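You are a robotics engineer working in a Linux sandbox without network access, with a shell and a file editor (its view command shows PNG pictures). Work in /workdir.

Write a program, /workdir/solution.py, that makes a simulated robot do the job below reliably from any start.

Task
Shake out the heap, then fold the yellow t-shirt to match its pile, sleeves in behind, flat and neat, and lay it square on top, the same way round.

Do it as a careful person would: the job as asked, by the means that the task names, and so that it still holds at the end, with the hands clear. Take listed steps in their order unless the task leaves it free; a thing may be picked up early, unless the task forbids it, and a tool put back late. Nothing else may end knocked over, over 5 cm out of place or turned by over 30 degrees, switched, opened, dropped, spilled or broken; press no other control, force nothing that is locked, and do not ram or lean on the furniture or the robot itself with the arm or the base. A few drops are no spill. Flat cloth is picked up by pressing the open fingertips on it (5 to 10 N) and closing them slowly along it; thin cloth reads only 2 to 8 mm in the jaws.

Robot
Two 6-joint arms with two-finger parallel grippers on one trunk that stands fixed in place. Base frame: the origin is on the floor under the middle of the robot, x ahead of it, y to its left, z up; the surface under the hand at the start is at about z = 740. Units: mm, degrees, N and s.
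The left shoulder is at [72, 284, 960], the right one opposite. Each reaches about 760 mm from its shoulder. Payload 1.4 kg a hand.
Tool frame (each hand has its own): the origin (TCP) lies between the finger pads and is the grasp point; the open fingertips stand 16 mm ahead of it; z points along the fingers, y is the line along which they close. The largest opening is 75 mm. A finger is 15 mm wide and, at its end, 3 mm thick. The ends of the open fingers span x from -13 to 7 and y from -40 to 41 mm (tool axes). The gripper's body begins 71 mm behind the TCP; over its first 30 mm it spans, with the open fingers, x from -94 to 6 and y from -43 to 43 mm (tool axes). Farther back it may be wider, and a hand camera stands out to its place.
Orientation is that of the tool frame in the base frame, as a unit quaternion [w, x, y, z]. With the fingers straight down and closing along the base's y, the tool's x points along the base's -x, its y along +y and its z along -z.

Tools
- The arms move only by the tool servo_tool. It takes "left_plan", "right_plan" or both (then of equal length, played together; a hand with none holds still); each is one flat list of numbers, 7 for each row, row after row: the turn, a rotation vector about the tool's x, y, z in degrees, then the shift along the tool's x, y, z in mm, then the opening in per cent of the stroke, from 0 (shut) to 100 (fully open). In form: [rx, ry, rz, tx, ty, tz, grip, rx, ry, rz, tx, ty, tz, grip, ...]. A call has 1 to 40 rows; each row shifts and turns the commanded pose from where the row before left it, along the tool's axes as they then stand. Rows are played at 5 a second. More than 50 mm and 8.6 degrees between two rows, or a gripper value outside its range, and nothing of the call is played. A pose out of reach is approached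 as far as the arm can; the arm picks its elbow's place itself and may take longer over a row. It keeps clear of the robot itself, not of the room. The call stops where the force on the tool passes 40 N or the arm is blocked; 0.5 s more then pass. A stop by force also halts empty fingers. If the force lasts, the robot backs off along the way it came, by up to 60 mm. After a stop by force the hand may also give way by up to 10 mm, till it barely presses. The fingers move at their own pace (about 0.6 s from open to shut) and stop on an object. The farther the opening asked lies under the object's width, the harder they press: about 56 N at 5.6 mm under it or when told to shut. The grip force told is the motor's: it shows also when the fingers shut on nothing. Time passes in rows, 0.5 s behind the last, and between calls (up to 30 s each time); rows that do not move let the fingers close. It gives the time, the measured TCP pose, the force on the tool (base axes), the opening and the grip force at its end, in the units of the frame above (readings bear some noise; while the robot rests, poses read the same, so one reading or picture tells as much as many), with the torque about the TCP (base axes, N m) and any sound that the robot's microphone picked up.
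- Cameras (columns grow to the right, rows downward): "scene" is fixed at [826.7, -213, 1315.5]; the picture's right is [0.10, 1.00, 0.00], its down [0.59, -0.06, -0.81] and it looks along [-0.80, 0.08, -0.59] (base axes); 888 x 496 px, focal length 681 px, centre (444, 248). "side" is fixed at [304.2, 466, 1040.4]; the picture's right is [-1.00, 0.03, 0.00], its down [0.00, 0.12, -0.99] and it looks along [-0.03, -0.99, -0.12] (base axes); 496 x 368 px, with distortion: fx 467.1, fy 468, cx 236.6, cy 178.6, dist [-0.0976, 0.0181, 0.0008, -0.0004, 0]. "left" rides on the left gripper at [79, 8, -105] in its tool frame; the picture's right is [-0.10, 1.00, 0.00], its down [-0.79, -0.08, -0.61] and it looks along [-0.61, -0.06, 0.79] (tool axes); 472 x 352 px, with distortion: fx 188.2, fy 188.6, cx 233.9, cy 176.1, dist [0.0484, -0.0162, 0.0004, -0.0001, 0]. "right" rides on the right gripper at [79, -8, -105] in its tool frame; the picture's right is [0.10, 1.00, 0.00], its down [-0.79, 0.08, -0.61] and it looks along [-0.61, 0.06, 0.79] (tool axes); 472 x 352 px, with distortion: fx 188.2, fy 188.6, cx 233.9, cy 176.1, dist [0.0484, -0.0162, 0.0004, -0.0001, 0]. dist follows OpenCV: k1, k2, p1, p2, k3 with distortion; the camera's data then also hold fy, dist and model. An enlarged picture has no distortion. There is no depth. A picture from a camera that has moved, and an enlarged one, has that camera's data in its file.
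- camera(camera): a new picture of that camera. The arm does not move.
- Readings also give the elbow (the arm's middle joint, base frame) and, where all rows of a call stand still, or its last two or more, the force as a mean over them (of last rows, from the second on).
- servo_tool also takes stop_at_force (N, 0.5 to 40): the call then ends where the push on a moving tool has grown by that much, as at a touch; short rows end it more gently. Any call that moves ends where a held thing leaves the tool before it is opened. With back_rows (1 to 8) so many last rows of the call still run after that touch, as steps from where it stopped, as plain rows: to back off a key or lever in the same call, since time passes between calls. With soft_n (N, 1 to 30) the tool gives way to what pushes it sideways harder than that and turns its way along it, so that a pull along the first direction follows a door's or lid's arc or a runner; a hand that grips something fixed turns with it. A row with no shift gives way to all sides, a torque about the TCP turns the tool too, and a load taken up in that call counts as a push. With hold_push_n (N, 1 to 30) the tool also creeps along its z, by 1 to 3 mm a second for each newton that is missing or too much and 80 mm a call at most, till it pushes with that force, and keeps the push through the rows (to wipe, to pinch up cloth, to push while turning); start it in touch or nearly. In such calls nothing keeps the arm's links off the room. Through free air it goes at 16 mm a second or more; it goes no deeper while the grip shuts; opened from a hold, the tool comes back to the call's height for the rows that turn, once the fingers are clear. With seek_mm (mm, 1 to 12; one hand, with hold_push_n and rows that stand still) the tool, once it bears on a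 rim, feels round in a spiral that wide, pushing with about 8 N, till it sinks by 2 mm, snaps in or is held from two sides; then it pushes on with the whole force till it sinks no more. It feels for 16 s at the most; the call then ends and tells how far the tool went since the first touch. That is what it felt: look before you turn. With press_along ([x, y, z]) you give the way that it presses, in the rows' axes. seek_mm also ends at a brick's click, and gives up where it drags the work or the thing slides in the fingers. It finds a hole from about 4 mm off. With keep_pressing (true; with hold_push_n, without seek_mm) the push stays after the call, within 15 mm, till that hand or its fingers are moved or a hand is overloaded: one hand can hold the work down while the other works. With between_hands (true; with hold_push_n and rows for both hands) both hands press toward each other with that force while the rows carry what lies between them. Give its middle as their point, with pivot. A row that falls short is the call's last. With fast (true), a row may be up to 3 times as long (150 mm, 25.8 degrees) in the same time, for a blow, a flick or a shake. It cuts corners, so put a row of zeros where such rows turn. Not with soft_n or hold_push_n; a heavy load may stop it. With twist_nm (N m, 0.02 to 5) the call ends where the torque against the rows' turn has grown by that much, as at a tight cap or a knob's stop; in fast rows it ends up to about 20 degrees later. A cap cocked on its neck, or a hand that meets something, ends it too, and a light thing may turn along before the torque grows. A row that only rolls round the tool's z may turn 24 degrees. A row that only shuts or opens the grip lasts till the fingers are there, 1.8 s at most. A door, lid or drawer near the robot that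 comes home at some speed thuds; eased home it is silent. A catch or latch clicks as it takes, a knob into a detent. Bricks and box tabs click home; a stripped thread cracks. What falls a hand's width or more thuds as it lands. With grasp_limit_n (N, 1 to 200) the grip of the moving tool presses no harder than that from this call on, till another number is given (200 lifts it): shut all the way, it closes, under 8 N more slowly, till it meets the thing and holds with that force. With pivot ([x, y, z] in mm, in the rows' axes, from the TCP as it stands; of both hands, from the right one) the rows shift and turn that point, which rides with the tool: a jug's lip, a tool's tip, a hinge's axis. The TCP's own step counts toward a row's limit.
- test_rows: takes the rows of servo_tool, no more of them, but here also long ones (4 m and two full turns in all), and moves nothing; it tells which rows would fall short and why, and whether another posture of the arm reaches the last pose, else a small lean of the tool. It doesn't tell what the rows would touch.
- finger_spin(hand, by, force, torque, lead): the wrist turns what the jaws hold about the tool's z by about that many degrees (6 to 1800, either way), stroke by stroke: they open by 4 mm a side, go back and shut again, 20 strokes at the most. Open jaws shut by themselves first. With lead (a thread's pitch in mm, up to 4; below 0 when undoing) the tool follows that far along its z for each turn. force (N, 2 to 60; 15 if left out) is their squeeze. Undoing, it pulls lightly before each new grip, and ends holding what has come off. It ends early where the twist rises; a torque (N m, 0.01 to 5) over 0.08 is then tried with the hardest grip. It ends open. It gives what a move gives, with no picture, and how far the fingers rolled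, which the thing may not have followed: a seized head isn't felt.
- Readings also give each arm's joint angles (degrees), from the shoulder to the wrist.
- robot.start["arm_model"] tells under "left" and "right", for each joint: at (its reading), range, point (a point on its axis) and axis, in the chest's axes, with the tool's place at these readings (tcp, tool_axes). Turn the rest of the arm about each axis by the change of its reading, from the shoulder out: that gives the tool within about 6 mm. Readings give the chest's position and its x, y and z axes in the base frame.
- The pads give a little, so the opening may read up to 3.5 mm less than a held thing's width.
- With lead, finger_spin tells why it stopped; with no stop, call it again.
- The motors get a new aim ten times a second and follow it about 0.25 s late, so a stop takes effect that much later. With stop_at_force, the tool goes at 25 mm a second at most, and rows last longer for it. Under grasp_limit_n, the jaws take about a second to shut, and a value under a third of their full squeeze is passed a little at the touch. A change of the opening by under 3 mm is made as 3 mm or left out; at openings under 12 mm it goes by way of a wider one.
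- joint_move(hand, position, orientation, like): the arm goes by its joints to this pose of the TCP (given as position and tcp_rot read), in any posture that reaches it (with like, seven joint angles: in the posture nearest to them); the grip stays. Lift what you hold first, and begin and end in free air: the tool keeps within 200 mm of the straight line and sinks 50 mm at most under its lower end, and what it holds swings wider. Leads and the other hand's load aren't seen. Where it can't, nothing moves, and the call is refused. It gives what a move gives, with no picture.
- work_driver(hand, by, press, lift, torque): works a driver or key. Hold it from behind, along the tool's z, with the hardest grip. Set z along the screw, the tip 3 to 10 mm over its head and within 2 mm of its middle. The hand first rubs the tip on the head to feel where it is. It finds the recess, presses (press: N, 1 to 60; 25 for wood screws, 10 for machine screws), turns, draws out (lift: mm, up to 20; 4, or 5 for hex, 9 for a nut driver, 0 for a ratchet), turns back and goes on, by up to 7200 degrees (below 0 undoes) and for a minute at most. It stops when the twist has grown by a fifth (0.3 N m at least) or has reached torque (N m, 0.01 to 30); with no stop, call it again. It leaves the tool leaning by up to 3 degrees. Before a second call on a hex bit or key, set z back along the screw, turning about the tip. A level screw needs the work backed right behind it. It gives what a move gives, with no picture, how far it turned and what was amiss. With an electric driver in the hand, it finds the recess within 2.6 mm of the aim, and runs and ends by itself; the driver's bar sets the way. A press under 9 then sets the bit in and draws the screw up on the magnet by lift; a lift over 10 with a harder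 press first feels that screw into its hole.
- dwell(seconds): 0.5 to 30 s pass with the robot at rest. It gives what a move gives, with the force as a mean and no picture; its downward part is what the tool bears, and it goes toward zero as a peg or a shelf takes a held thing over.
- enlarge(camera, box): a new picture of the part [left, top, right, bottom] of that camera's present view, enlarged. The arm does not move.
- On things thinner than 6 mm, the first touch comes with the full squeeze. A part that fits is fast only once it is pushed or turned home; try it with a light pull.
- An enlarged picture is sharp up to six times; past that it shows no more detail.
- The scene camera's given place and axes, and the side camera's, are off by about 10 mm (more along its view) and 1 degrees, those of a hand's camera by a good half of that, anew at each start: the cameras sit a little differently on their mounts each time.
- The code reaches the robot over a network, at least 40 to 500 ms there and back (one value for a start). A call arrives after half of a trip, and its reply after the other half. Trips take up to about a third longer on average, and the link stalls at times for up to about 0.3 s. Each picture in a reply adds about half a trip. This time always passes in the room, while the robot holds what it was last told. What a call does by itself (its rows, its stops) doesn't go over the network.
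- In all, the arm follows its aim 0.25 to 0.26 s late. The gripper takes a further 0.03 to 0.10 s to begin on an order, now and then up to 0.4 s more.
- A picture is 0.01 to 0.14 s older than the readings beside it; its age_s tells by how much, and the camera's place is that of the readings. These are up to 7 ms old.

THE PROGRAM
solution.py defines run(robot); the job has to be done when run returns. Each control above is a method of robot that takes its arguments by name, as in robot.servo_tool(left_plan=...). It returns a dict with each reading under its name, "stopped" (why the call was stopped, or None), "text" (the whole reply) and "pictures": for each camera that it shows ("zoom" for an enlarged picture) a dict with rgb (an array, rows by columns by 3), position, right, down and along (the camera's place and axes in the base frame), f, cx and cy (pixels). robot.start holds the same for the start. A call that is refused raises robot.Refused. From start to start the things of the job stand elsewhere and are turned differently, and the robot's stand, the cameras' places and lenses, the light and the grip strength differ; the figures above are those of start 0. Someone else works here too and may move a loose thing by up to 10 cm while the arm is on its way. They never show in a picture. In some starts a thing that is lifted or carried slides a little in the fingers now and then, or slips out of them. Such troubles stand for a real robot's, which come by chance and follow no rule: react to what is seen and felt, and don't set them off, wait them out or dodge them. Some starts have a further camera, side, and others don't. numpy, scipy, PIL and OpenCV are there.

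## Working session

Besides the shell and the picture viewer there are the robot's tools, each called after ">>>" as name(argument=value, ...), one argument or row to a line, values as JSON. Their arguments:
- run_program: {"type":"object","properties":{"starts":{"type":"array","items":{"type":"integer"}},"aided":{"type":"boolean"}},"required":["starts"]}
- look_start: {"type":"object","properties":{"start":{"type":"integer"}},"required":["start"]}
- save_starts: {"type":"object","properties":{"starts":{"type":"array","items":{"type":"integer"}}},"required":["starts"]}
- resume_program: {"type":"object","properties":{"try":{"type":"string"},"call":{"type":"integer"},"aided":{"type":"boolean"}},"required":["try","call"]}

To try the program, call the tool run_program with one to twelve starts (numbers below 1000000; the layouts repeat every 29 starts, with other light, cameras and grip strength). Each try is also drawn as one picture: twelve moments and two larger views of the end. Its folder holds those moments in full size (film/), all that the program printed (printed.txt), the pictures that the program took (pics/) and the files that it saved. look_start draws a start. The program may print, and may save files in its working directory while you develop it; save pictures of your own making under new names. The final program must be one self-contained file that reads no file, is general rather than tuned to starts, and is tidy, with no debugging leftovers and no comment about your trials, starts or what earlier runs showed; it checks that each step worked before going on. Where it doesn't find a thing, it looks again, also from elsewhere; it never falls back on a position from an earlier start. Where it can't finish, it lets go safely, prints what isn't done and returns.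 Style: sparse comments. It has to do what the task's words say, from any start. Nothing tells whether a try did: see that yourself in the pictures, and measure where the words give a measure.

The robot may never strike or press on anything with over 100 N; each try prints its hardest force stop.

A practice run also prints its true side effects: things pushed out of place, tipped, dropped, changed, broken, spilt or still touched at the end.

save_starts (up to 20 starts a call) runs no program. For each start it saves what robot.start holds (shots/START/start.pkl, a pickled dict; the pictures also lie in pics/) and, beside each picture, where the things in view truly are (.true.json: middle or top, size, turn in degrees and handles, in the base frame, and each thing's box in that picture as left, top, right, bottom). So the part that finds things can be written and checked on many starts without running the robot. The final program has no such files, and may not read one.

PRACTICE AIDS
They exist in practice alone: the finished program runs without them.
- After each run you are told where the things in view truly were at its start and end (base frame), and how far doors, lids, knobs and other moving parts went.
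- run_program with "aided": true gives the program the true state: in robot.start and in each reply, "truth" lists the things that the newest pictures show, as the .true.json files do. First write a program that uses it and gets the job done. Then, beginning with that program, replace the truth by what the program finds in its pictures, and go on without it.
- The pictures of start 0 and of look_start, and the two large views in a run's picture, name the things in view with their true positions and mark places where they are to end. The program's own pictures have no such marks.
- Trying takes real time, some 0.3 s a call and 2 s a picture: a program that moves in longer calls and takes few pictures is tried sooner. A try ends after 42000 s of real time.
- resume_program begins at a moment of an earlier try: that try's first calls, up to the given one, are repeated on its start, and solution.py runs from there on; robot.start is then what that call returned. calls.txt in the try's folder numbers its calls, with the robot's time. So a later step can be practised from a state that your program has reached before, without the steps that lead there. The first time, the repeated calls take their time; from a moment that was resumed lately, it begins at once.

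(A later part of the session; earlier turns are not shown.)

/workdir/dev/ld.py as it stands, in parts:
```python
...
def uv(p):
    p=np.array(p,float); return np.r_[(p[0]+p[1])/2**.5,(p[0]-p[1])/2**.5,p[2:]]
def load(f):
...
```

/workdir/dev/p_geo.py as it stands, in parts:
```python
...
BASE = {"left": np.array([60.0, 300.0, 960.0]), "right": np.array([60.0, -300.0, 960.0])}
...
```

```bash
cd /workdir/dev; cat p_rig.py; cat dv.py; cat mk.py; cat ld.py; cat mo.py
```

```text
# ---------------------------------------------------------------- moving

def within_reach(hand, p, stance, margin=3.0):
    """The nearest pose that the arm reaches: first by leaning the tool, then by falling short."""
    p, stance = np.array(p, float), np.array(stance, float)
    stance[1:] = np.clip(stance[1:], [-75, -108], [75, 108])
    steps = np.arange(0, 100, 1.5)
    for _ in range(80):
        most = 50 + max(0.0, p[2] - TABLE - 20) * 0.7 + 35 * abs(np.sin(np.radians(stance[2])))
        for lean in stance[0] + np.column_stack([steps, -steps]).ravel():
            trial = np.r_[lean, stance[1:]]
            if -45 < lean <= max(min(most, 105), stance[0]) and slack(hand, p, axes_of(hand, p, trial)) >= margin:
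                return p, trial
        out = p - BASE[hand]
        p = p - 4 * unit(out) * np.sign(np.linalg.norm(out) - 400)
    raise Failed("a pose lies out of reach")


def skeleton(hand, p, R):
    q = inverse(hand, p, R)[0]
    M = rot(UP, q[0])
    joints = [BASE[hand] - 70 * UP, BASE[hand] + 20 * M[:, 0]]
    for angle, link in zip(q[1:4], LINKS):
        M = M @ rot(Y, angle)
        joints.append(joints[-1] + M @ link)
    joints = np.array(joints + [p + R @ part for part in ([-44, 0, -90], [0, 0, -30], [-44, 0, -90], [55, 0, -105])])
    return np.linspace(joints[:-1], joints[1:], 8).reshape(-1, 3)


def gap(poses):
    left, right = (skeleton(h, *poses[h]) for h in BASE)
    return np.linalg.norm(left[:, None] - right, axis=2).min()


def polar(hand, head, radius, z):
    return np.r_[BASE[hand][:2] + radius * toward(head), z]


class Rig:
    def __init__(self, robot):
        self.robot, self.last = robot, robot.start
        self.cal = {h: Calibration(h) for h in BASE}
        self.command = {h: self.reading(h) for h in BASE}
        self.grip = {h: min(100.0, robot.start[h + "_opening"] / 0.75) for h in BASE}

    def reading(self, hand):
        w, x, y, z = self.last[hand + "_tcp_rot"]
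        return np.array(self.last[hand + "_position"], float), Rotation.from_quat([x, y, z, w]).as_matrix()

    def position(self, hand):
        return self.cal[hand].true_pose(*self.reading(hand))[0]

    def target(self, hand):
        p, R = self.cal[hand].true_pose(*self.command[hand])
        return p, stance_of(hand, p, R)

    def force(self, hand):
        return np.array(self.last[hand + "_ft_force"], float)

    def opening(self, hand):
        return self.last[hand + "_opening"]

    def plan(self, paths, speed, turn):
        """Poses row by row. A path's points are (position, stance, grip); None keeps the one before."""
        now = {h: np.r_[(*self.target(h), self.grip[h])] for h in paths}
        rows = {h: [] for h in paths}
        for points in zip(*paths.values()):
            ends = {}
            for h, (p, stance, grip, *_) in zip(paths, points):
                p, stance = within_reach(h, now[h][:3] if p is None else p, now[h][3:6] if stance is None else stance)
                ends[h] = np.r_[p, stance, now[h][6] if grip is None else grip]
            count = max([1, *points[0][3:]] + [np.linalg.norm((ends[h] - now[h])[:3]) / speed for h in paths]
                        + [(np.linalg.norm((ends[h] - now[h])[3:6])) / turn for h in paths])
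            for h in paths:
                for k in np.linspace(0, 1, int(np.ceil(count - 0.05)) + 1)[1:]:
                    state = now[h] + k * (ends[h] - now[h])
                    p, stance = within_reach(h, state[:3], state[3:6])
                    rows[h].append((*self.cal[h].read_pose(p, axes_of(h, p, stance)), state[6]))
            now = ends
        return rows

    def go(self, speed=60.0, turn=12.0, **paths):
        """Moves one or both hands; raises Stopped if the motion is cut short."""
        rows, poses = {h: [] for h in paths}, {h: [self.command[h]] for h in paths}
        for step in zip(*self.plan(paths, speed, turn).values()):
            now = {**self.command, **{h: pose[:2] for h, pose in zip(paths, step)}}
            if gap(now) < min(CLEARANCE, gap(self.command) - 5):
                raise Stopped("the arms would come too close")
            turns = {h: rotvec(poses[h][-1][1].T @ now[h][1]) for h in paths}
            shifts = {h: now[h][0] - poses[h][-1][0] for h in paths}
            parts = 1 + int(max(max(np.linalg.norm(turns[h]) / 25, np.linalg.norm(shifts[h]) / 145) for h in paths))
            for h, (_, _, grip) in zip(paths, step):
                for _ in range(parts):
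                    p, R = poses[h][-1]
                    rows[h].append([*turns[h] / parts, *(R.T @ shifts[h] / parts), grip])
                    poses[h].append((p + shifts[h] / parts, R @ turned(turns[h] / parts)))
        for first in range(0, len(next(iter(rows.values()))), 40):
            part = {h: np.array(r[first:first + 40]) for h, r in rows.items()}
            every = np.vstack(list(part.values()))
            fast = np.linalg.norm(every[:, :3], axis=1).max() > 8.5 or np.linalg.norm(every[:, 3:6], axis=1).max() > 49
            self.last = self.robot.servo_tool(fast=bool(fast), **{h + "_plan": r.ravel().tolist() for h, r in part.items()})
            short = re.search(r"out of reach, approached as far as the arm can: row (\d+)", self.last["text"])
            for h, r in part.items():
                done = min(int(short.group(1)), len(r)) if short else len(r)
                self.command[h], self.grip[h] = poses[h][first + done], r[done - 1, 6]
                if self.last["stopped"]:
                    self.command[h] = self.reading(h)
                    self.grip[h] = 0.0 if self.opening(h) < 12 else min(100.0, self.opening(h) / 0.75)
            if short or self.last["stopped"]:
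                raise Stopped(self.last["stopped"] or "a pose was out of reach")

    def view(self, hand):
        return self.cal[hand].correct(View(self.robot.camera(camera=hand)["pictures"][hand], hand))

    def look(self, hand, p, stance):
        self.go(**{hand: [(p, stance, 100), (None, None, None)]})
        return self.view(hand)

    def park(self, hand):
        self.go(**{hand: [(PARKED[hand], (10, 0, 0), 100)]})

    def calibrate(self):
        self.park("left")
        views = [self.look("right", polar("right", *pose[:3]), pose[3:]) for pose in SURVEY["right"]]
        self.park("right")
        views += [self.look("left", polar("left", *pose[:3]), pose[3:]) for pose in SURVEY["left"]]
        self.park("left")
        self.fit = calibrate(self.cal, views)
        return views


CLEARANCE = 125.0
PARKED = {"left": np.array([330.0, 200.0, 1000.0]), "right": np.array([280.0, -400.0, 1010.0])}
# heading, radius, height; lean, side lean, roll
SURVEY = {
    "right": [(-30, 230, 1000, 0, 0, 0), (-25, 330, 1010, 5, 15, -50), (-22, 460, 970, 10, 20, -95), (-8, 540, 950, 25, 0, -60),
              (5, 560, 980, 35, -15, 0), (22, 480, 1000, 22, -15, 50), (25, 360, 1010, 10, -25, 95), (10, 260, 1040, 10, 0, 45),
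              (0, 300, 1140, 32, 0, 0), (15, 170, 980, 15, 20, -20), (-15, 200, 940, 10, -20, 25), (0, 330, 940, -15, 0, 0)],
    "left": [(-45, 380, 1000, 15, 0, 0), (-42, 520, 980, 25, -20, 60), (-48, 580, 980, 35, -10, 100), (-55, 600, 960, 40, 10, 10),
             (-62, 540, 990, 28, 20, -50), (-62, 440, 1050, 25, 10, -95), (-55, 400, 1130, 38, -15, -20), (-52, 480, 910, 15, 0, 25)],
}


def pinch_pose(hand, xy, closing, tolerance=45.0):
    """TCP and stance with both fingertips on the table at xy, closing along a heading or near it."""
    options = []
    for off in np.arange(-90, 90, 10.0):
        for flip in (0, 180):
            for tilt in np.arange(-50, 51, 5.0):
                options.append(((off / tolerance) ** 2 + (tilt / 30) ** 2, closing + off + flip - 90, tilt))
    best = None
    for cost, head, tilt in sorted(options):
        if best and cost > best[0]:
            break
        R = rot(UP, head) @ rot(Y, 180 - tilt)
        p = at(xy) - R @ [np.interp(tilt, [-10, 10], [-10.5, 4.5]), 0, TIP]
        stance = stance_of(hand, p, R)
        cost += (stance[2] / 200) ** 2
        if abs(stance[2]) < 105 and min(slack(hand, p + UP * dz, R) for dz in (-25, 40)) > 3 and (not best or cost < best[0]):
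            best = cost, p, stance
    return best and best[1:]


# ================================================================ dev only
import pickle, time, base64, zlib, os
np.set_printoptions(precision=1, suppress=True, linewidth=200)
LOG = open("log.txt", "w", buffering=1)
T0 = time.time()


def say(*a):
    print(*a, file=LOG)


def tab(u, v, z):
    return np.array([(u + v) / 2 ** .5, (u - v) / 2 ** .5, z])


def uv(p):
    p = np.array(p, float)
    return np.r_[(p[0] + p[1]) / 2 ** .5, (p[0] - p[1]) / 2 ** .5, p[2:]]


STAND = {s: (0, 0) for s in range(29)}
for ss, d in [((6, 16, 26, 27), (0, 50)), ((1, 8, 28), (50, 0)), ((2, 10), (-50, 50)), ((5,), (-50, 100)), ((19, 21), (-100, 50))]:
    for s in ss:
        STAND[s] = d


class Proxy:
    def __init__(self, robot, count=0):
        self.r, self.n, self.start, self.Refused = robot, count, robot.start, robot.Refused
        self.t = robot.start["time"]
        self.truth = {}
        self.piles = None
        self.take(robot.start)

    def take(self, r):
        piles = [t for t in r.get("truth", []) if "folded" in t["name"]]
        if piles:
            self.piles = max(piles, key=lambda t: t["centre"][2])
        for t in r.get("truth", []):
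            self.truth[t["name"]] = t

    @property
    def shirt(self):
        return self.truth.get("yellow t-shirt")

    def __getattr__(self, name):
        f = getattr(self.r, name)

        def call(**kw):
            t0 = time.time()
            r = f(**kw)
            self.n += 1
            self.take(r)
            if "time" in r:
                self.t = r["time"]
            for l in r.get("text", "").split("\n"):
                if "out of reach" in l or "leant" in l:
                    say("   !! call", self.n, l[:170])
            if r.get("stopped"):
                say("   !! call", self.n, name, "stopped:", r["stopped"])
            return r
        return call


def show(g, tag, *hands):
    for h in hands or ["right"]:
        say("%-9s #%d t=%.1f %s" % (tag, g.robot.n, g.robot.t, h[0]), "uv", uv(g.position(h)), "err", uv(g.reading(h)[0] - g.command[h][0]),
            "F", uv(g.force(h)), "open", g.opening(h), "st", g.target(h)[1])


def show_truth(g, tag):
    t = g.robot.shirt
    if t:
        say(tag, "#%d" % g.robot.n, "TRUTH", [uv(c).round().astype(int).tolist() for c in t.get("own_corners", [])], "neck", uv(t["neck"]).round() if "neck" in t else None,
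            {k: v for k, v in t.items() if k not in ("name", "own_corners", "neck", "corners", "centre")})


def dump(g, tag, views, **more):
    pickle.dump(dict(views=[v.__dict__ for v in views], truth=g.robot.truth, pile=g.robot.piles, cal={h: c.__dict__ for h, c in g.cal.items()}, **more),
                open("v%03d_%s.pkl" % (g.robot.n, tag), "wb"))


def checkpoint(g, **more):
    state = {k: v for k, v in g.__dict__.items() if k not in ("robot", "last", "cal")}
    pickle.dump(dict(n=g.robot.n, start=g.robot.number, rig=state, cal={h: c.__dict__ for h, c in g.cal.items()}, truth=g.robot.truth, piles=g.robot.piles,
                     last={k: v for k, v in g.last.items() if k not in ("pictures", "arm_model")}, more=more), open("c%03d.pkl" % g.robot.n, "wb"))
    say("checkpoint", g.robot.n, "t", g.robot.t)


def begin(robot):
    if RESUME is None:
        p = Proxy(robot)
        p.number = which(robot)
        return Rig(p), {}
    c = pickle.loads(zlib.decompress(base64.b64decode(RESUME)))
    p = Proxy(robot, c["n"])
    p.number = c["start"]
    p.truth = {**c["truth"], **p.truth}
    p.piles = p.piles or c["piles"]
    p.start = c["last"]
    g = Rig(p)
    g.__dict__.update(c["rig"])
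    for h in g.cal:
        g.cal[h].__dict__.update(c["cal"][h])
    return g, c["more"]


def which(robot):
    table = {0: [270.4, -22.9, 985.1, 264.1, -293.0, 982.9], 1: [272.0, -12.9, 985.1, 293.8, -356.4, 983.1], 2: [269.3, -33.0, 985.1, 318.3, -431.6, 983.5], 3: [302.5, 302.1, 981.9, 263.9, -291.6, 982.4], 4: [271.3, -16.7, 985.3, 262.5, -293.9, 982.7], 5: [305.7, 297.9, 982.8, 280.9, -393.2, 983.1], 6: [269.6, -38.9, 985.6, 261.9, -296.2, 983.0], 7: [272.3, -7.2, 985.1, 242.2, -308.6, 1024.0], 8: [271.4, 11.7, 984.9, 280.1, -277.0, 1032.7], 9: [271.4, 1.0, 985.1, 264.3, -290.9, 982.4], 10: [270.7, -20.7, 985.3, 301.9, -360.0, 983.1], 11: [302.8, 299.7, 982.5, 289.8, -335.6, 983.4], 12: [270.1, -32.7, 985.9, 332.1, -344.9, 984.2], 13: [305.6, 301.1, 982.8, 261.7, -361.6, 982.5], 14: [271.6, -1.0, 984.9, 238.6, -362.8, 982.5], 15: [269.9, -14.0, 984.9, 268.6, -288.4, 1009.7], 16: [271.8, -19.9, 985.8, 253.1, -300.3, 1007.7], 17: [271.5, -20.0, 985.6, 266.0, -383.9, 982.8], 18: [272.0, -2.7, 985.1, 249.2, -304.0, 982.5], 19: [274.4, -46.9, 985.1, 323.9, -392.4, 983.3], 20: [271.8, -31.2, 985.5, 328.2, -380.2, 983.2], 21: [305.8, 297.9, 983.9, 331.4, -370.6, 983.3], 22: [271.6, -0.5, 984.9, 245.4, -373.8, 982.6], 23: [269.1, -39.0, 985.7, 280.1, -357.4, 982.8], 24: [272.4, -19.5, 985.5, 270.3, -323.3, 982.4], 25: [305.5, 300.0, 982.4, 279.1, -435.8, 982.9], 26: [270.7, -21.7, 986.0, 247.5, -304.4, 982.6], 27: [270.0, -33.1, 985.9, 244.1, -372.9, 1005.3], 28: [273.0, -19.0, 985.2, 301.4, -407.8, 983.2]}
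    key = np.array(robot.start["left_position"] + robot.start["right_position"])
    return min(table, key=lambda s: np.linalg.norm(key - table[s]))


FAKE = os.getcwd() == "/tmp/fake"


LOOKS = [(220, 1030, 5), (300, 1140, 32), (400, 1005, 10), (480, 1000, 22)]


def survey(g, tag, head=-3):
    views = [g.look("right", polar("right", head, r, z), (lean, 0, 0)) for r, z, lean in LOOKS]
    dump(g, tag, views)
    show_truth(g, tag)
    checkpoint(g)
    return views


def T(u, v):
    return tab(u, v, 0)[:2]


def H(du, dv):
    return heading(T(du, dv))


def pinch(g, hand, xy, closing, opening=55, force=5.0, tol=45.0, height=0.0, lift=0):
    p, st = pinch_pose(hand, xy, closing, tol)
    p = p + UP * height
    floor = p[2]
    p0 = g.target(hand)[0]
    g.go(**{hand: [(np.r_[p0[:2], max(p0[2], p[2] + 80)], None, None), (np.r_[p[:2], p[2] + 80], st, opening), (p + UP * 20, st, None)]})
    p = p - (g.position(hand) - (p + UP * 20))
    hover = p + UP * 5
    p = p - UP * 9
    for k in range(5):
        z = g.position(hand)[2]
        g.go(speed=16, **{hand: [(p, st, None)]})
        if g.force(hand)[2] > force - 1.5 or z - g.position(hand)[2] < 1.5:
            break
        p = p - UP * 7
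    show(g, "pressed", hand)
    say("      touch error", round(g.position(hand)[2] - floor, 1), "steps", k + 1)
    g.go(**{hand: [(p - UP * 2, st, opening * 0.66), (p, st, opening * 0.33), (p - UP * 2, st, 0), (p, st, 0), (p - UP * 2, st, 0), (p, st, 0), (hover + UP * lift, st, 0)]})
    show(g, "pinched", hand)
    return g.opening(hand) > 1


def peek(g, tag, xy, head=None):
    r = np.linalg.norm(xy - BASE["right"][:2])
    head = radial("right", xy)
    views = []
    for back, z, lean in ((60, 1010, 0), (170, 1050, 18)):
        g.look("right", polar("right", head, max(r - back, 150), z), (lean, 0, 0))
        views.append(g.view("right"))
    dump(g, tag, views)
    show_truth(g, tag)
    checkpoint(g)


def carry(g, hand, points, R_end, speed=35):
    """Moves the fingertips through points (x, y, height), turning the tool evenly to R_end."""
    p0, st0 = g.target(hand)
    st1 = stance_of(hand, points[-1], R_end)
    path = []
    for k, q in enumerate(points):
        st = st0 + (st1 - st0) * min(1, (k + 1) / (len(points) - 1))
        q = at(q[:2], q[2])
        for _ in range(2):
            p, st = within_reach(hand, q - axes_of(hand, q, st) @ [-3, 0, TIP - 4], st)
        path.append((p, st, None))
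    g.go(speed=speed, turn=14, **{hand: path})


def fold_over(g, grip, normal, origin, across, opening=40, tilt=30, short=8, rise=0.75, end=12, tol=35):
    """grip: where; normal: outward normal of the edge there; the fold line passes origin; across points over it."""
    if not pinch(g, "right", grip, heading(normal), opening=opening, tol=tol):
        say("MISSED")
    d = (origin - grip) @ across
    p, st = g.target("right")
    R0 = axes_of("right", p, st)
    edge = left_of(normal)
    turn = wrap(heading(edge - 2 * (edge @ across) * across) - heading(edge), 180)
    turn = np.clip(turn, st[2] - 105, st[2] + 105)
    R1 = rot(np.r_[left_of(across), 0], tilt) @ rot(UP, heading(R0[:2, 1]) + turn - 90) @ rot(Y, 180)
    pts = [np.r_[grip + across * (d - short / 2) * (1 - np.cos(a)), end + max(0, rise * d - end) * np.sin(a)] for a in np.radians([50, 90, 130, 160, 180])]
    carry(g, "right", pts, R1)
    show(g, "folded")
    p = g.target("right")[0]
    a3 = np.r_[across, 0]
    g.go(right=[(p + a3 * 2, None, 20), (p + a3 * 5, None, 35), (p + a3 * 12 + UP * 8, None, 40), (p + a3 * 40 + UP * 60, None, 40)])


def release(g, *hands, up=100):
    g.go(**{h: [(g.target(h)[0] + UP * 2, None, 30), (g.target(h)[0] + UP * 4, None, 60), (g.target(h)[0] + UP * 10, None, 60), (g.target(h)[0] + UP * up, None, 100)] for h in hands})


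def pair(u, z, vl, sep, lean=0, skew=0):
    return dict(left=(tab(u, vl, z), (lean, 0, 0), None), right=(tab(u + skew, vl + sep, z), (lean, 0, 0), None))


def both(*pts):
    return {h: [p[h] for p in pts] for h in BASE}


def stretch(g, u, z, vl, sep):
    for k in range(6):
        g.go(**both(pair(u, z, vl, sep, 40)))
        d = np.linalg.norm(g.position("left") - g.position("right"))
        say("   stretch", sep, d, uv(g.force("left") - g.force("right")))
        if sep - d > 20:
            return d - 0.4 * (sep - d - 8)
        sep += 50
    return d


def lay_u(g, sep, vl, ua=300, drop=350):
    top = 745 + drop
    g.go(speed=130, **both(*[pair(ua - 60, top + 90, vl, sep, 50), pair(ua - 60, top + 20, vl, sep, 50)] * 2))
    g.go(speed=45, **both(pair(ua + 25, top + 30, vl, sep), pair(ua - 10, top - 10, vl, sep), pair(ua - drop * .55, 745 + drop * .5, vl, sep), pair(ua - drop + 10, 785, vl, sep), pair(ua - drop, 768, vl, sep)))
    show(g, "laid", "left", "right")
    release(g, "left", "right", up=70)
    L = g.target("left")[0]
    g.go(left=[(tab(200, 350, 900), None, None), (PARKED["left"], (10, 0, 0), 100)])
import sys,base64,zlib
# mk.py experiment.py [checkpoint.pkl]
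parts=[open('/workdir/dev/'+f).read() for f in ('p_geo.py','p_rig.py','p_see.py','p_job.py','dv.py') if __import__('os').path.exists('/workdir/dev/'+f)]
res='RESUME = None\n' if len(sys.argv)<3 or sys.argv[2]=='-' else 'RESUME = "%s"\n'%base64.b64encode(zlib.compress(open(sys.argv[2],'rb').read())).decode()
extra=''.join(a+'\n' for a in sys.argv[3:])
open('/workdir/solution.py','w').write(''.join(parts)+'\n'+res+extra+open('/workdir/dev/'+sys.argv[1]).read())
compile(open('/workdir/solution.py').read(),'s','exec')
import pickle,glob,os,sys
import numpy as np, cv2
from vis import sheet
src=''.join(open('/workdir/dev/'+f).read() for f in ('p_geo.py','p_rig.py','p_see.py','p_job.py') if os.path.exists('/workdir/dev/'+f))
exec(compile(src,'lib','exec'))
np.set_printoptions(precision=1,suppress=True,linewidth=200)
def tab(u,v,z=740): return np.array([(u+v)/2**.5,(u-v)/2**.5,z])
def uv(p):
    p=np.array(p,float); return np.r_[(p[0]+p[1])/2**.5,(p[0]-p[1])/2**.5,p[2:]]
def load(f):
    d=pickle.load(open(f,'rb'))
    cal={}
    for h,c in d['cal'].items():
        cal[h]=Calibration(h); cal[h].__dict__.update(c)
    V=[]
    for x in d['views']:
        v=View.__new__(View); v.__dict__.update(x); V.append(v)
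        if not hasattr(v,'clear'):
            v.clear=~ndimage.binary_dilation(cal[v.hand].gripper,iterations=3)
    d['views']=V; d['cal']=cal
    return d
def tmosaic(views,u0=-250,u1=620,v0=280,v1=980,s=1.5,z=743):
    # table frame picture: u to the left, v upward (as the robot sees it)
    Vv,U=np.meshgrid(np.arange(v1,v0,-s),np.arange(u1,u0,-s),indexing='ij')
    P=np.stack([(U+Vv)/2**.5,(U-Vv)/2**.5,U*0+z],-1)
    out=np.zeros(U.shape+(3,),np.float32); W=np.zeros(U.shape,np.float32)
    for v in views:
        px=v.project(P).astype(np.float32)
        im=cv2.remap(v.rgb,px[...,0],px[...,1],cv2.INTER_LINEAR).astype(np.float32)
        ok=cv2.remap(v.clear.astype(np.uint8),px[...,0],px[...,1],cv2.INTER_NEAREST)>0
        d=P-v.p; r=np.linalg.norm(d,axis=-1)
        w=ok*((-d[...,2]/r)**2*400/r*(v.K[0,0]/188)**.3)**20
        out+=im*w[...,None]; W+=w
    im=(out/np.maximum(W,1e-30)[...,None]).astype(np.uint8)
    def pt(p):
        q=uv(p); return int((u1-q[0])/s),int((v1-q[1])/s)
    for u in range(int(np.ceil(u0/100))*100,u1,100):
        c=int((u1-u)/s); im[::6,c:c+1]=(255,255,255); cv2.putText(im,str(u),(c,im.shape[0]-3),0,.4,(255,0,0))
    for v in range(int(np.ceil(v0/100))*100,v1,100):
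        r=int((v1-v)/s); im[r:r+1,::6]=(255,255,255); cv2.putText(im,str(v),(0,r),0,.4,(255,0,0))
    return im,pt
def drawn(f,truth=True,**kw):
    d=load(f); im,pt=tmosaic(d['views'],**kw)
    t=d['truth'].get('yellow t-shirt')
    if truth and t and 'own_corners' in t:
        for k,c in enumerate(t['own_corners']+[t['neck']]): cv2.circle(im,pt(c),3,[(255,0,0),(255,0,0),(0,0,255),(0,0,255),(255,0,255)][k],-1)
    cv2.putText(im,f.split('runs/')[-1][:-4],(3,14),0,.5,(255,0,0),1)
    return im
from ld import *
# mo.py 'glob,glob' cols scale [u0 u1 v0 v1]
fs=[f for p in sys.argv[1].split(',') for f in sorted(glob.glob('/workdir/runs/'+p+'*.pkl'))]
kw=dict(zip(('u0','u1','v0','v1'),map(int,sys.argv[4:])))
sheet([drawn(f,s=float(sys.argv[3]),**kw) for f in fs],int(sys.argv[2]),'a')
```

```bash
cd /workdir/dev; cat e10.py e11.py e12.py e14.py e15.py; cat fake.py; cat vis.py; ls ../runs; ls ../runs/015_start0 ../runs/015_start0/pics | head -80; python3 mo.py '015_start0/v' 3 1.5 -250 620 280 900
```

```text
LOOKS = [(220, 1030, 5), (200, 1085, 20), (300, 1140, 32), (400, 1005, 10), (480, 1000, 22)]


def survey(g, tag, head=-3):
    views = [g.look("right", polar("right", head, r, z), (lean, 0, 0)) for r, z, lean in LOOKS]
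    dump(g, tag, views)
    show_truth(g, tag)
    return views


def pinch(g, hand, xy, closing, opening=55, depth=9, tol=45.0, height=0.0):
    p, st = pinch_pose(hand, xy, closing, tol)
    p = p + UP * height
    p0 = g.target(hand)[0]
    g.go(**{hand: [(np.r_[p[:2], max(p[2] + 150, min(p0[2], 950))], st, opening), (p + UP * 25, st, None)]})
    show(g, "hover", hand)
    p = p - (g.position(hand) - (p + UP * 25))
    g.go(speed=18, **{hand: [(p - UP * depth, st, None), (p - UP * (depth + .3), st, None)]})
    show(g, "pressed", hand)
    g.go(**{hand: [(p - UP * (depth + 1.3), st, 0, 5), (p - UP * (depth + 1.8), st, 0, 2), (p + UP * 25, st, 0, 2)]})
    show(g, "pinched", hand)
    return g.opening(hand) > 1


def run(robot):
    g, _ = begin(robot)
    s = g.robot.number
    du, dv = STAND[s]
    views = g.calibrate()
    dump(g, "cal", views)
    say("fit", g.fit, g.cal["left"].x, g.cal["right"].x, "t", g.robot.t)
    if s in (0, 5):
        for u, v in ((-80, 480), (150, 720)):
            p, st = pinch_pose("right", tab(u + du, v + dv - 30 * (s == 5), 0)[:2], 90, 200)
            g.go(right=[(p + UP * 180, st, 55), (p + UP * 25, st, 55)])
            show(g, "hover")
            for d in (5, 0, -4, -8, -12, -16):
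                g.go(right=[(p + UP * d, st, 55)])
                show(g, "press %d" % d)
                say("      true tip height", (g.position("right") - p)[2])
            g.go(right=[(p + UP * 200, st, 55)])
    checkpoint(g)
    t = g.robot.shirt
    tips = sorted([np.array(c[:2]) for c in t["own_corners"][2:]], key=lambda c: -c[1])
    mid = np.array(t["centre"][:2])
    for hand, c in (("right", tips[1]), ("left", tips[0])):
        inward = unit(mid - c)
        c = c + inward * 10
        for k in range(8):
            if pinch_pose(hand, c, heading(inward) + 90):
                break
            c = c + unit(BASE[hand][:2] - c) * 5
        for k in range(2):
            if pinch(g, hand, c, heading(inward) + 90, depth=9 + 4 * k):
                break
            c = c + inward * 8
    v0 = 350 + dv
    sign = 1 if s in (0, 5, 3) else -1
    ua, ub = (200 + du, -110 + du) if sign > 0 else (-110 + du, 200 + du)
    um = 100 + du
    L, R = g.position("left"), g.position("right")
    def both(u, z, sep, lean=0):
        return dict(left=(tab(u, v0 + 200 - sep / 2, z), (lean, 0, 0), None), right=(tab(u, v0 + 200 + sep / 2, z), (lean, 0, 0), None))
    def path(*pts):
        return {h: [p[h] for p in pts] for h in BASE}
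    vm = min(v0 + 110, 520)
    g.go(speed=50, left=[(L + UP * 200, None, None), (tab(um + 40, vm - 90, 1130), (40, 0, 0), None)], right=[(R + UP * 200, None, None), (tab(um - 40, vm + 130, 1130), (40, 0, 0), None)])
    show(g, "up", "left", "right")
    g.go(**path(both(um, 1130, 340, 40)))
    show(g, "340", "left", "right")
    for sep in range(370, 500, 20):
        g.go(**path(both(um, 1130, sep, 40)))
        show(g, "%d" % sep, "left", "right")
        if uv(g.force("left"))[1] - uv(g.force("right"))[1] > 9:
            break
    sep -= 25
    g.go(speed=130, **path(*[both(um, 1180, sep, 50), both(um, 1080, sep, 50)] * 2, both(um, 1130, sep, 50)))
    show(g, "shaken", "left", "right")
    views = [g.view("left"), g.view("right")]
    dump(g, "hung", views)
    show_truth(g, "hung")
    checkpoint(g, sep=sep)
    g.go(speed=45, **path(both(ua + 20 * sign, 1120, sep), both(ua, 1060, sep), both((ua + ub) / 2, 890, sep), both(ub - 20 * sign, 775, sep)))
    show(g, "laid", "left", "right")
    L, R = g.target("left")[0], g.target("right")[0]
    g.go(left=[(L + UP, None, 60, 3), (L + UP * 120, None, 100), (PARKED["left"], (10, 0, 0), 100)], right=[(R + UP, None, 60, 3), (R + UP * 120, None, 100), (PARKED["right"], (10, 0, 0), 100)])
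    survey(g, "laid")
    checkpoint(g)


def run(robot):
    g, _ = begin(robot)
    say("resumed", time.time() - T0, robot.start["time"], time.ctime())
    for h, p, st in (("right", polar("right", -45, 400, 1050), (25, 0, 0)), ("left", PARKED["left"], (10, 0, 0))):
        R = axes_of(h, p, st)
        if not FAKE:
            g.last = g.robot.joint_move(hand=h, position=p.tolist(), orientation=np.roll(Rotation.from_matrix(R).as_quat(), 1).tolist())
        g.command[h] = p, R
        show(g, "free", h)
    survey(g, "start")
    pinch(g, "right", T(118, 674), H(1, 0), tol=30)
    pinch(g, "left", T(144, 431), H(1, 0), tol=30)
    L, R = g.position("left"), g.position("right")
    g.go(speed=45, left=[(L + tab(-30, 0, 150), None, None), (tab(160, 400, 1140), (50, 0, 0), None), (tab(235, 400, 1150), (50, 0, 0), None)],
         right=[(R + tab(-60, -10, 150), None, None), (tab(60, 620, 1140), (45, 0, 0), None), (tab(0, 440, 1150), (40, 0, 0), None)])
    show(g, "up", "left", "right")
    dump(g, "hung", [g.view("left"), g.view("right")])
    show_truth(g, "hung")
    checkpoint(g)
    say(time.ctime())


def rows_for(g, paths):
    poses = g.plan(paths, 20, 6)
    out = {}
    for h, ps in poses.items():
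        p0, R0 = g.command[h]
        out[h] = []
        for p, R, grip in ps:
            out[h].append([*rotvec(R0.T @ R), *(R0.T @ (p - p0)), 100])
            p0, R0 = p, R
    return poses, out


def run(robot):
    g, _ = begin(robot)
    rng = np.random.default_rng(g.robot.number)
    g.park("left"); g.park("right")
    res = []
    for k in range(70):
        while True:
            R = tab(rng.uniform(-120, 300), rng.uniform(380, 800), rng.choice([770, 850, 1000, 1130]))
            if k % 2:
                L = tab(rng.uniform(-150, 150), rng.uniform(330, 520), R[2] if k % 4 == 1 else rng.choice([770, 1000, 1130]))
            else:
                L = R + np.r_[rng.uniform(-60, 60, 2), 0]
            if np.linalg.norm((L - BASE["left"])[:2]) < 700:
                break
        paths = {"left": [(L, (rng.uniform(20, 60), 0, rng.uniform(-60, 60) * (k % 3 == 0)), 100)], "right": [(R, (rng.uniform(0, 30), 0, rng.uniform(-100, 100) * (k % 3 == 0)), 100)]}
        poses, rows = rows_for(g, paths)
        r = robot.test_rows(**{h + "_plan": [float(x) for row in rows[h][:40] for x in row] for h in rows})
        res.append((poses, r["text"]))
        if k < 5:
            say(len(rows["left"]), r["text"])
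    pickle.dump(res, open("guard.pkl", "wb"))


def run(robot):
    g, _ = begin(robot)
    say("resumed", time.time() - T0, robot.start["time"], time.ctime())
    g.go(**both(pair(200, 1150, 430, 200, 40, -100)))
    sep = stretch(g, 240, 1150, 430, 230)
    lay_u(g, sep + 6, 430)
    survey(g, "laid")
    say(time.ctime())


def run(robot):
    g, _ = begin(robot)
    say("resumed", time.time() - T0, robot.start["time"], time.ctime())
    fold_over(g, T(153, 765), T(-0.6, 0.8), T(100, 667), T(0, -1))
    peek(g, "sleeve", T(100, 620))
    fold_over(g, T(-35, 714), T(0, 1), T(-35, 655), T(0, -1), opening=35)
    peek(g, "hem", T(50, 620))
    fold_over(g, T(-35, 456), T(0, -1), T(-35, 512), T(0, 1), opening=35)
    peek(g, "hem2", T(50, 580))
    say(time.ctime())
# kinematic dry run of solution.py: catches coding errors and unreachable rows
import sys,pickle,os,numpy as np,importlib.util,glob,json
os.makedirs('/tmp/fake',exist_ok=True); os.chdir('/tmp/fake')
spec=importlib.util.spec_from_file_location('sol','/workdir/solution.py'); S=importlib.util.module_from_spec(spec); spec.loader.exec_module(S)
from scipy.spatial.transform import Rotation as Rot
class Refused(Exception): pass
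class Fake:
    Refused=Refused
    def __init__(s,n):
        s.start=pickle.load(open('/workdir/shots/%d/start.pkl'%n,'rb'))
        th={}
        for f in glob.glob('/workdir/shots/%d/pics/*.true.json'%n):
            for t in json.load(open(f))['things']: th[t['name']+str(t['centre'])]=t
        s.start['truth']=list(th.values())
        if S.RESUME:
            import base64,zlib
            c=pickle.loads(zlib.decompress(base64.b64decode(S.RESUME))); s.start.update(c['last']); s.start['truth']=list(c['truth'].values())
        s.t=s.start['time']; s.pose={}; s.grip={}
        for h in('left','right'):
            w,x,y,z=s.start[h+'_tcp_rot']; s.pose[h]=(np.array(s.start[h+'_position'],float),Rot.from_quat([x,y,z,w]).as_matrix()); s.grip[h]=100
    def reply(s):
        r=dict(time=s.t,stopped=None,text='',truth=s.start['truth'])
        for h,(p,R) in s.pose.items():
            r[h+'_position']=list(p); r[h+'_tcp_rot']=list(np.roll(Rot.from_matrix(R).as_quat(),1)); r[h+'_ft_force']=[0,0,max(0,756-p[2])]; r[h+'_opening']=max(3,s.grip[h]*.75)
        return r
    def servo_tool(s,fast=False,**kw):
        for h in s.pose:
            if h+'_plan' in kw:
                rows=np.array(kw[h+'_plan']).reshape(-1,7); assert len(rows)<=40
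                p,R=s.pose[h]
                for r in rows:
                    assert np.linalg.norm(r[:3])<(25.8 if fast else 8.6) and np.linalg.norm(r[3:6])<(150 if fast else 50) and 0<=r[6]<=100,r
                    p=p+R@r[3:6]; R=R@Rot.from_rotvec(np.radians(r[:3])).as_matrix()
                    if S.slack(h,p,R)<-2: print('unreachable',h,p,S.inverse(h,p,R))
                s.pose[h]=p,R; s.grip[h]=r[6]
        s.t+=len(rows)*.2+.6
        return s.reply()
    def dwell(s,seconds): s.t+=seconds; return s.reply()
    def camera(s,camera):
        pic=dict(s.start['pictures'][camera])
        if camera in s.pose:
            p,R=s.pose[camera]; place,axes=S.nominal_mount(camera); A=R@axes
            pic.update(position=p+R@place,right=A[:,0],down=A[:,1],along=A[:,2])
        return dict(pictures={camera:pic},truth=s.start['truth'])
    def enlarge(s,camera,box):
        r=s.camera(camera); return dict(pictures={'zoom':r['pictures'][camera]})
S.calibrate=lambda c,v:0.0
for n in sys.argv[1:]:
    f=Fake(int(n)); S.run(f); print('start',n,'time',f.t)
import numpy as np, cv2, pickle, json
def project(pic, P):
    d = np.asarray(P,float) - pic['position']
    z = d@np.asarray(pic['along']); x = d@np.asarray(pic['right'])/z; y = d@np.asarray(pic['down'])/z
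    r2=x*x+y*y
    if pic.get('dist') is not None:
        k1,k2,p1,p2,k3=pic['dist']; s=1+k1*r2+k2*r2*r2
        x,y=x*s+2*p1*x*y+p2*(r2+2*x*x), y*s+p1*(r2+2*y*y)+2*p2*x*y
    u=pic['f']*x+pic['cx']; v=pic.get('fy',pic['f'])*y+pic['cy']
    bad=(z<=0)|(r2>2.6)
    return np.where(bad,-9999,u),np.where(bad,-9999,v)
def top(pic,x0=0,x1=1000,y0=-850,y1=250,s=2.0,z=740,grid=True):
    X,Y=np.meshgrid(np.arange(x1,x0,-s),np.arange(y1,y0,-s),indexing='ij')
    u,v=project(pic,np.stack([X,Y,X*0+z],-1))
    im=cv2.remap(pic['rgb'],u.astype(np.float32),v.astype(np.float32),cv2.INTER_LINEAR)
    if grid:
      for x in range(int(np.ceil(x0/100))*100,int(x1),100):
        r=int((x1-x)/s); im[r:r+1,::3]=(255,255,0); cv2.putText(im,str(x),(0,r),0,.4,(255,0,0))
      for y in range(int(np.ceil(y0/100))*100,int(y1),100):
        c=int((y1-y)/s); im[::3,c:c+1]=(255,255,0); cv2.putText(im,str(y),(c,10),0,.4,(255,0,0))
    return im
def sheet(ims,cols,name,w=None):
    if w: ims=[cv2.resize(i,(w,int(i.shape[0]*w/i.shape[1])),interpolation=cv2.INTER_AREA) for i in ims]
    h=max(i.shape[0] for i in ims); w=max(i.shape[1] for i in ims)
    rows=(len(ims)+cols-1)//cols
    out=np.zeros((rows*h,cols*w,3),np.uint8)
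    for k,i in enumerate(ims):
        out[k//cols*h:k//cols*h+i.shape[0],k%cols*w:k%cols*w+i.shape[1]]=i
    cv2.imwrite('/workdir/v/'+name+'.jpg',out[:,:,::-1],[1,90])
002_start1
004_start0
005_start0
006_start0
007_start0
007_start1
007_start2
007_start3
007_start4
007_start5
007_start6
007_start7
007_start8
007_start9
008_start10
008_start13
008_start19
008_start21
008_start27
008_start28
009_start0
009_start12
009_start3
009_start4
009_start7
009_start9
010_start0
010_start1
010_start19
010_start3
010_start4
010_start5
011_start0
012_start0
012_start3
013_start0
014_start0
015_start0
../runs/015_start0:
c140.pkl
c152.pkl
c163.pkl
calls.txt
film
film.png
log.txt
pics
printed.txt
solution.py
v140_sleeve.pkl
v152_hem.pkl
v163_hem2.pkl

../runs/015_start0/pics:
154_right.json
154_right.png
164_right.json
164_right.png
165_right.json
165_right.png
167_right.json
167_right.png
168_right.json
168_right.png
177_right.json
177_right.png
178_right.json
178_right.png
181_right.json
181_right.png
182_right.json
182_right.png
190_right.json
190_right.png
191_right.json
191_right.png
193_right.json
193_right.png
194_right.json
194_right.png
```

View /workdir/start0/pics/000_scene.png

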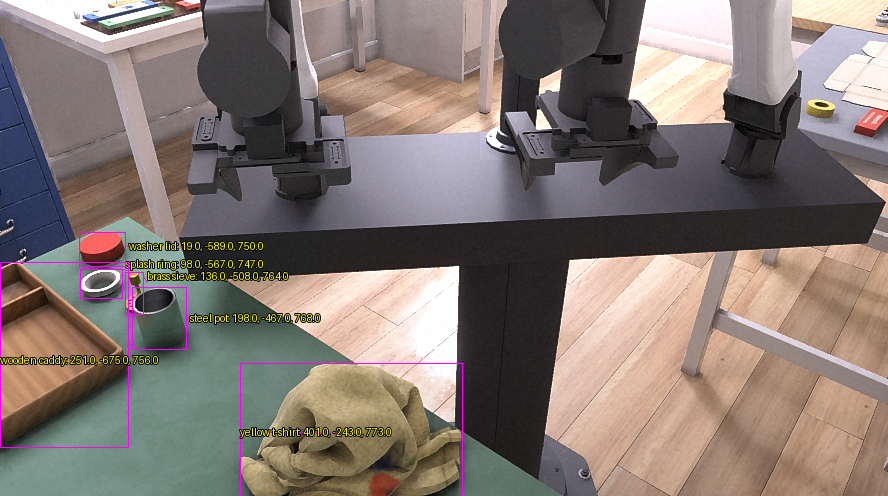

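View /workdir/v/a.jpg

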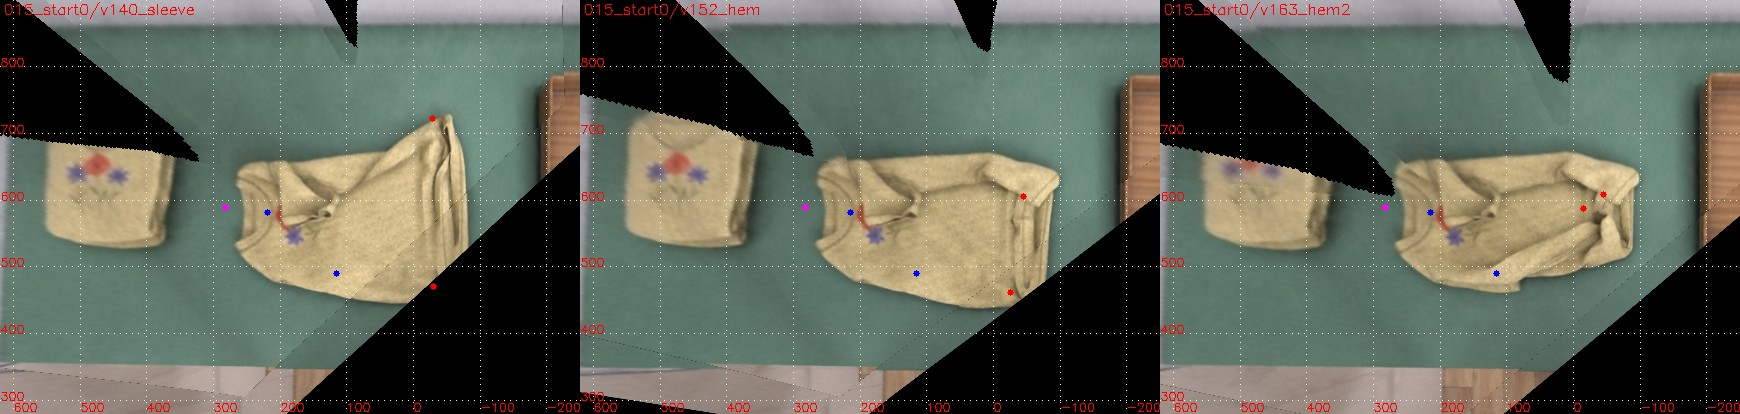

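View /workdir/runs/015_start0/film.png

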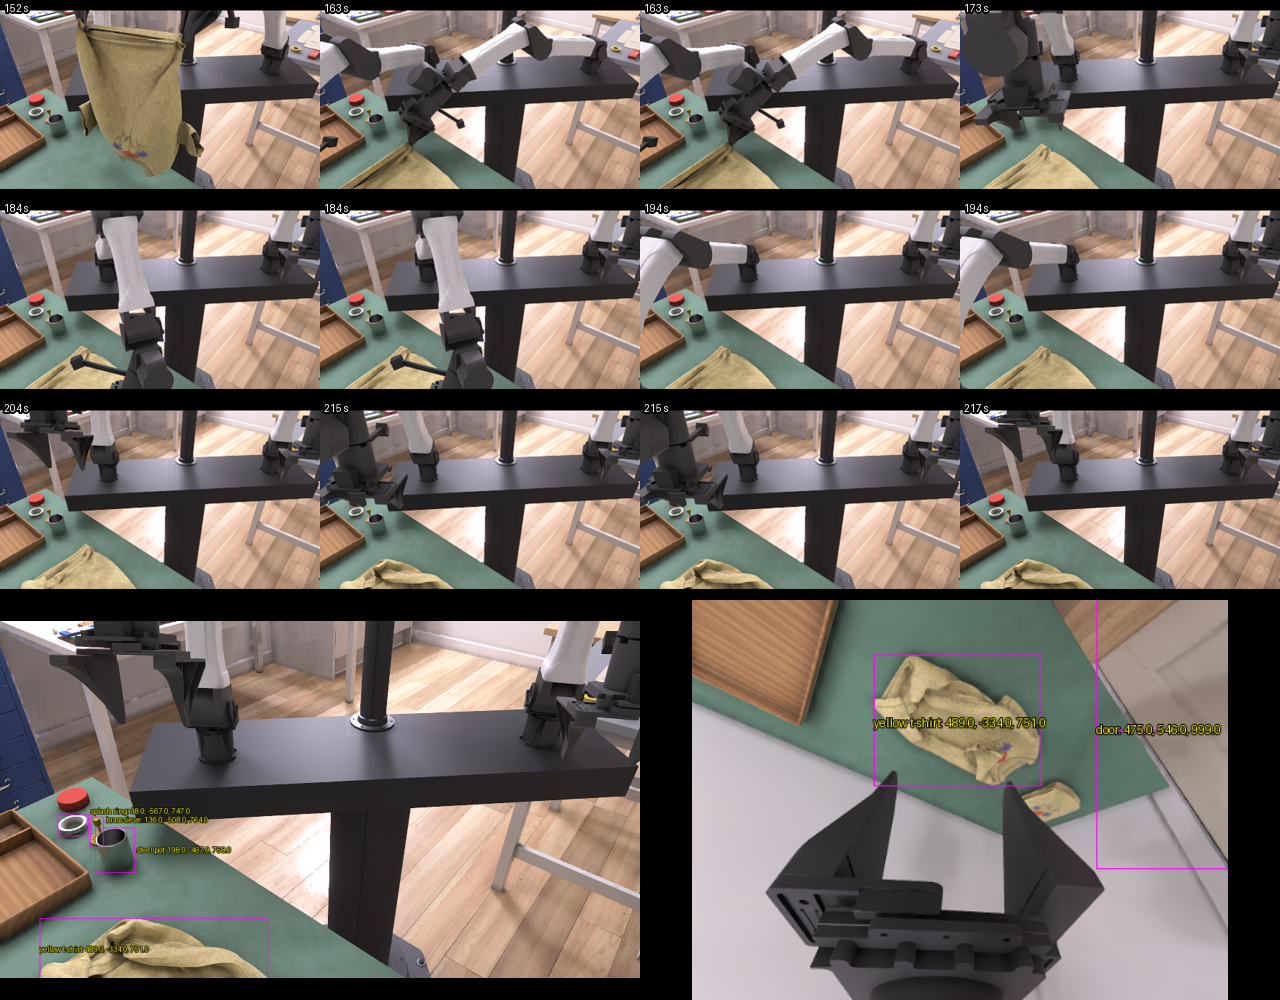

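```bash
cd /workdir/dev; ls ../shots | tr '\n' ' '; cat > t_pile.py <<'E'
from ld import *
import json
seen={}
for s in range(29):
    th=[]
    for f in glob.glob('/workdir/shots/%d/pics/*.true.json'%s):
        th+=[t for t in json.load(open(f))['things'] if 'folded' in t['name']]
    if not th: print(s,'none'); continue
    t=max(th,key=lambda t:t['centre'][2])
    if s==0: print(t)
    print(s,uv(t['centre']).round(),round(np.linalg.norm(np.array(t['centre'][:2])-BASE['right'][:2])),{k:v for k,v in t.items() if k in('yaw','turn','yaw_deg')})
E
python3 t_pile.py; which gcc g++ cc clang; python3 -c "import numba" ; python3 -c "import mujoco"; python3 -c "import torch"; python3 -c "import sklearn"
```

```text
0 1 10 11 12 13 14 15 16 17 18 19 2 20 21 22 23 24 25 26 27 28 3 4 5 6 7 8 9 0 none
1 none
2 none
3 none
4 none
5 none
6 none
7 none
8 none
9 none
10 none
11 none
12 none
13 none
14 none
15 none
16 none
17 none
18 none
19 none
20 none
21 none
22 none
23 none
24 none
25 none
26 none
27 none
28 nonewhich: no gcc in (/usr/local/sbin:/usr/local/bin:/usr/sbin:/usr/bin:/sbin:/bin)
which: no g++ in (/usr/local/sbin:/usr/local/bin:/usr/sbin:/usr/bin:/sbin:/bin)
which: no cc in (/usr/local/sbin:/usr/local/bin:/usr/sbin:/usr/bin:/sbin:/bin)
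which: no clang in (/usr/local/sbin:/usr/local/bin:/usr/sbin:/usr/bin:/sbin:/bin)
Traceback (most recent call last):
  File "<string>", line 1, in <module>
    import numba
ModuleNotFoundError: No module named 'numba'
Traceback (most recent call last):
  File "<string>", line 1, in <module>
    import torch
ModuleNotFoundError: No module named 'torch'
Traceback (most recent call last):
  File "<string>", line 1, in <module>
    import sklearn
ModuleNotFoundError: No module named 'sklearn'
```

```bash
cd /workdir/dev; python3 -c "import mujoco; print(mujoco.__version__)"; cat > t_pile.py <<'E'
from ld import *
seen={}
for f in sorted(glob.glob('/workdir/runs/*/*.pkl')):
    s=f.split('/')[3].split('start')[1]
    if s in seen: continue
    try: d=pickle.load(open(f,'rb'))
    except Exception as e: continue
    if isinstance(d,dict):
        t=d.get('pile') or d.get('piles')
        if t: seen[s]=t
for s,t in seen.items(): print(s,t)
E
python3 t_pile.py; ls ../runs/007_start1 ../runs/009_start12; grep -h -i "folded" ../runs/00[789]*/*.txt | cut -c1-260 | head -30
```

```text
3.10.0
0 {'name': 'folded yellow t-shirt', 'centre': [786.0, -120.0, 770.0], 'size': [180.0, 199.0, 20.0], 'yaw': -136.0, 'tilt': 0, 'foot_top_z': [760.0, 781.0]}
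1 {'name': 'folded yellow t-shirt', 'centre': [780.0, -96.0, 770.0], 'size': [180.0, 199.0, 20.0], 'yaw': -141.0, 'tilt': 0, 'foot_top_z': [760.0, 781.0]}
19 {'name': 'folded yellow t-shirt', 'centre': [759.0, -226.0, 770.0], 'size': [180.0, 199.0, 20.0], 'yaw': -118.0, 'tilt': 0, 'foot_top_z': [760.0, 781.0]}
3 {'name': 'folded yellow t-shirt', 'centre': [746.0, -26.0, 770.0], 'size': [180.0, 199.0, 20.0], 'yaw': -132.0, 'tilt': 0, 'foot_top_z': [760.0, 781.0]}
4 {'name': 'folded yellow t-shirt', 'centre': [756.0, -78.0, 770.0], 'size': [180.0, 199.0, 20.0], 'yaw': -102.0, 'tilt': 0, 'foot_top_z': [760.0, 781.0]}
5 {'name': 'folded yellow t-shirt', 'centre': [749.0, -105.0, 770.0], 'size': [180.0, 199.0, 20.0], 'yaw': -134.0, 'tilt': 0, 'foot_top_z': [760.0, 781.0]}
../runs/007_start1:
calls.txt
film
film.png
pics
printed.txt
rec_001.pkl
rec_002.pkl
rec_003.pkl
rec_004.pkl
rec_005.pkl
rec_006.pkl
rec_007.pkl
rec_008.pkl
solution.py

../runs/009_start12:
calls.txt
film
film.png
log.txt
pics
printed.txt
rec_001.pkl
rec_002.pkl
rec_003.pkl
rec_004.pkl
rec_005.pkl
rec_006.pkl
rec_007.pkl
rec_008.pkl
solution.py
```

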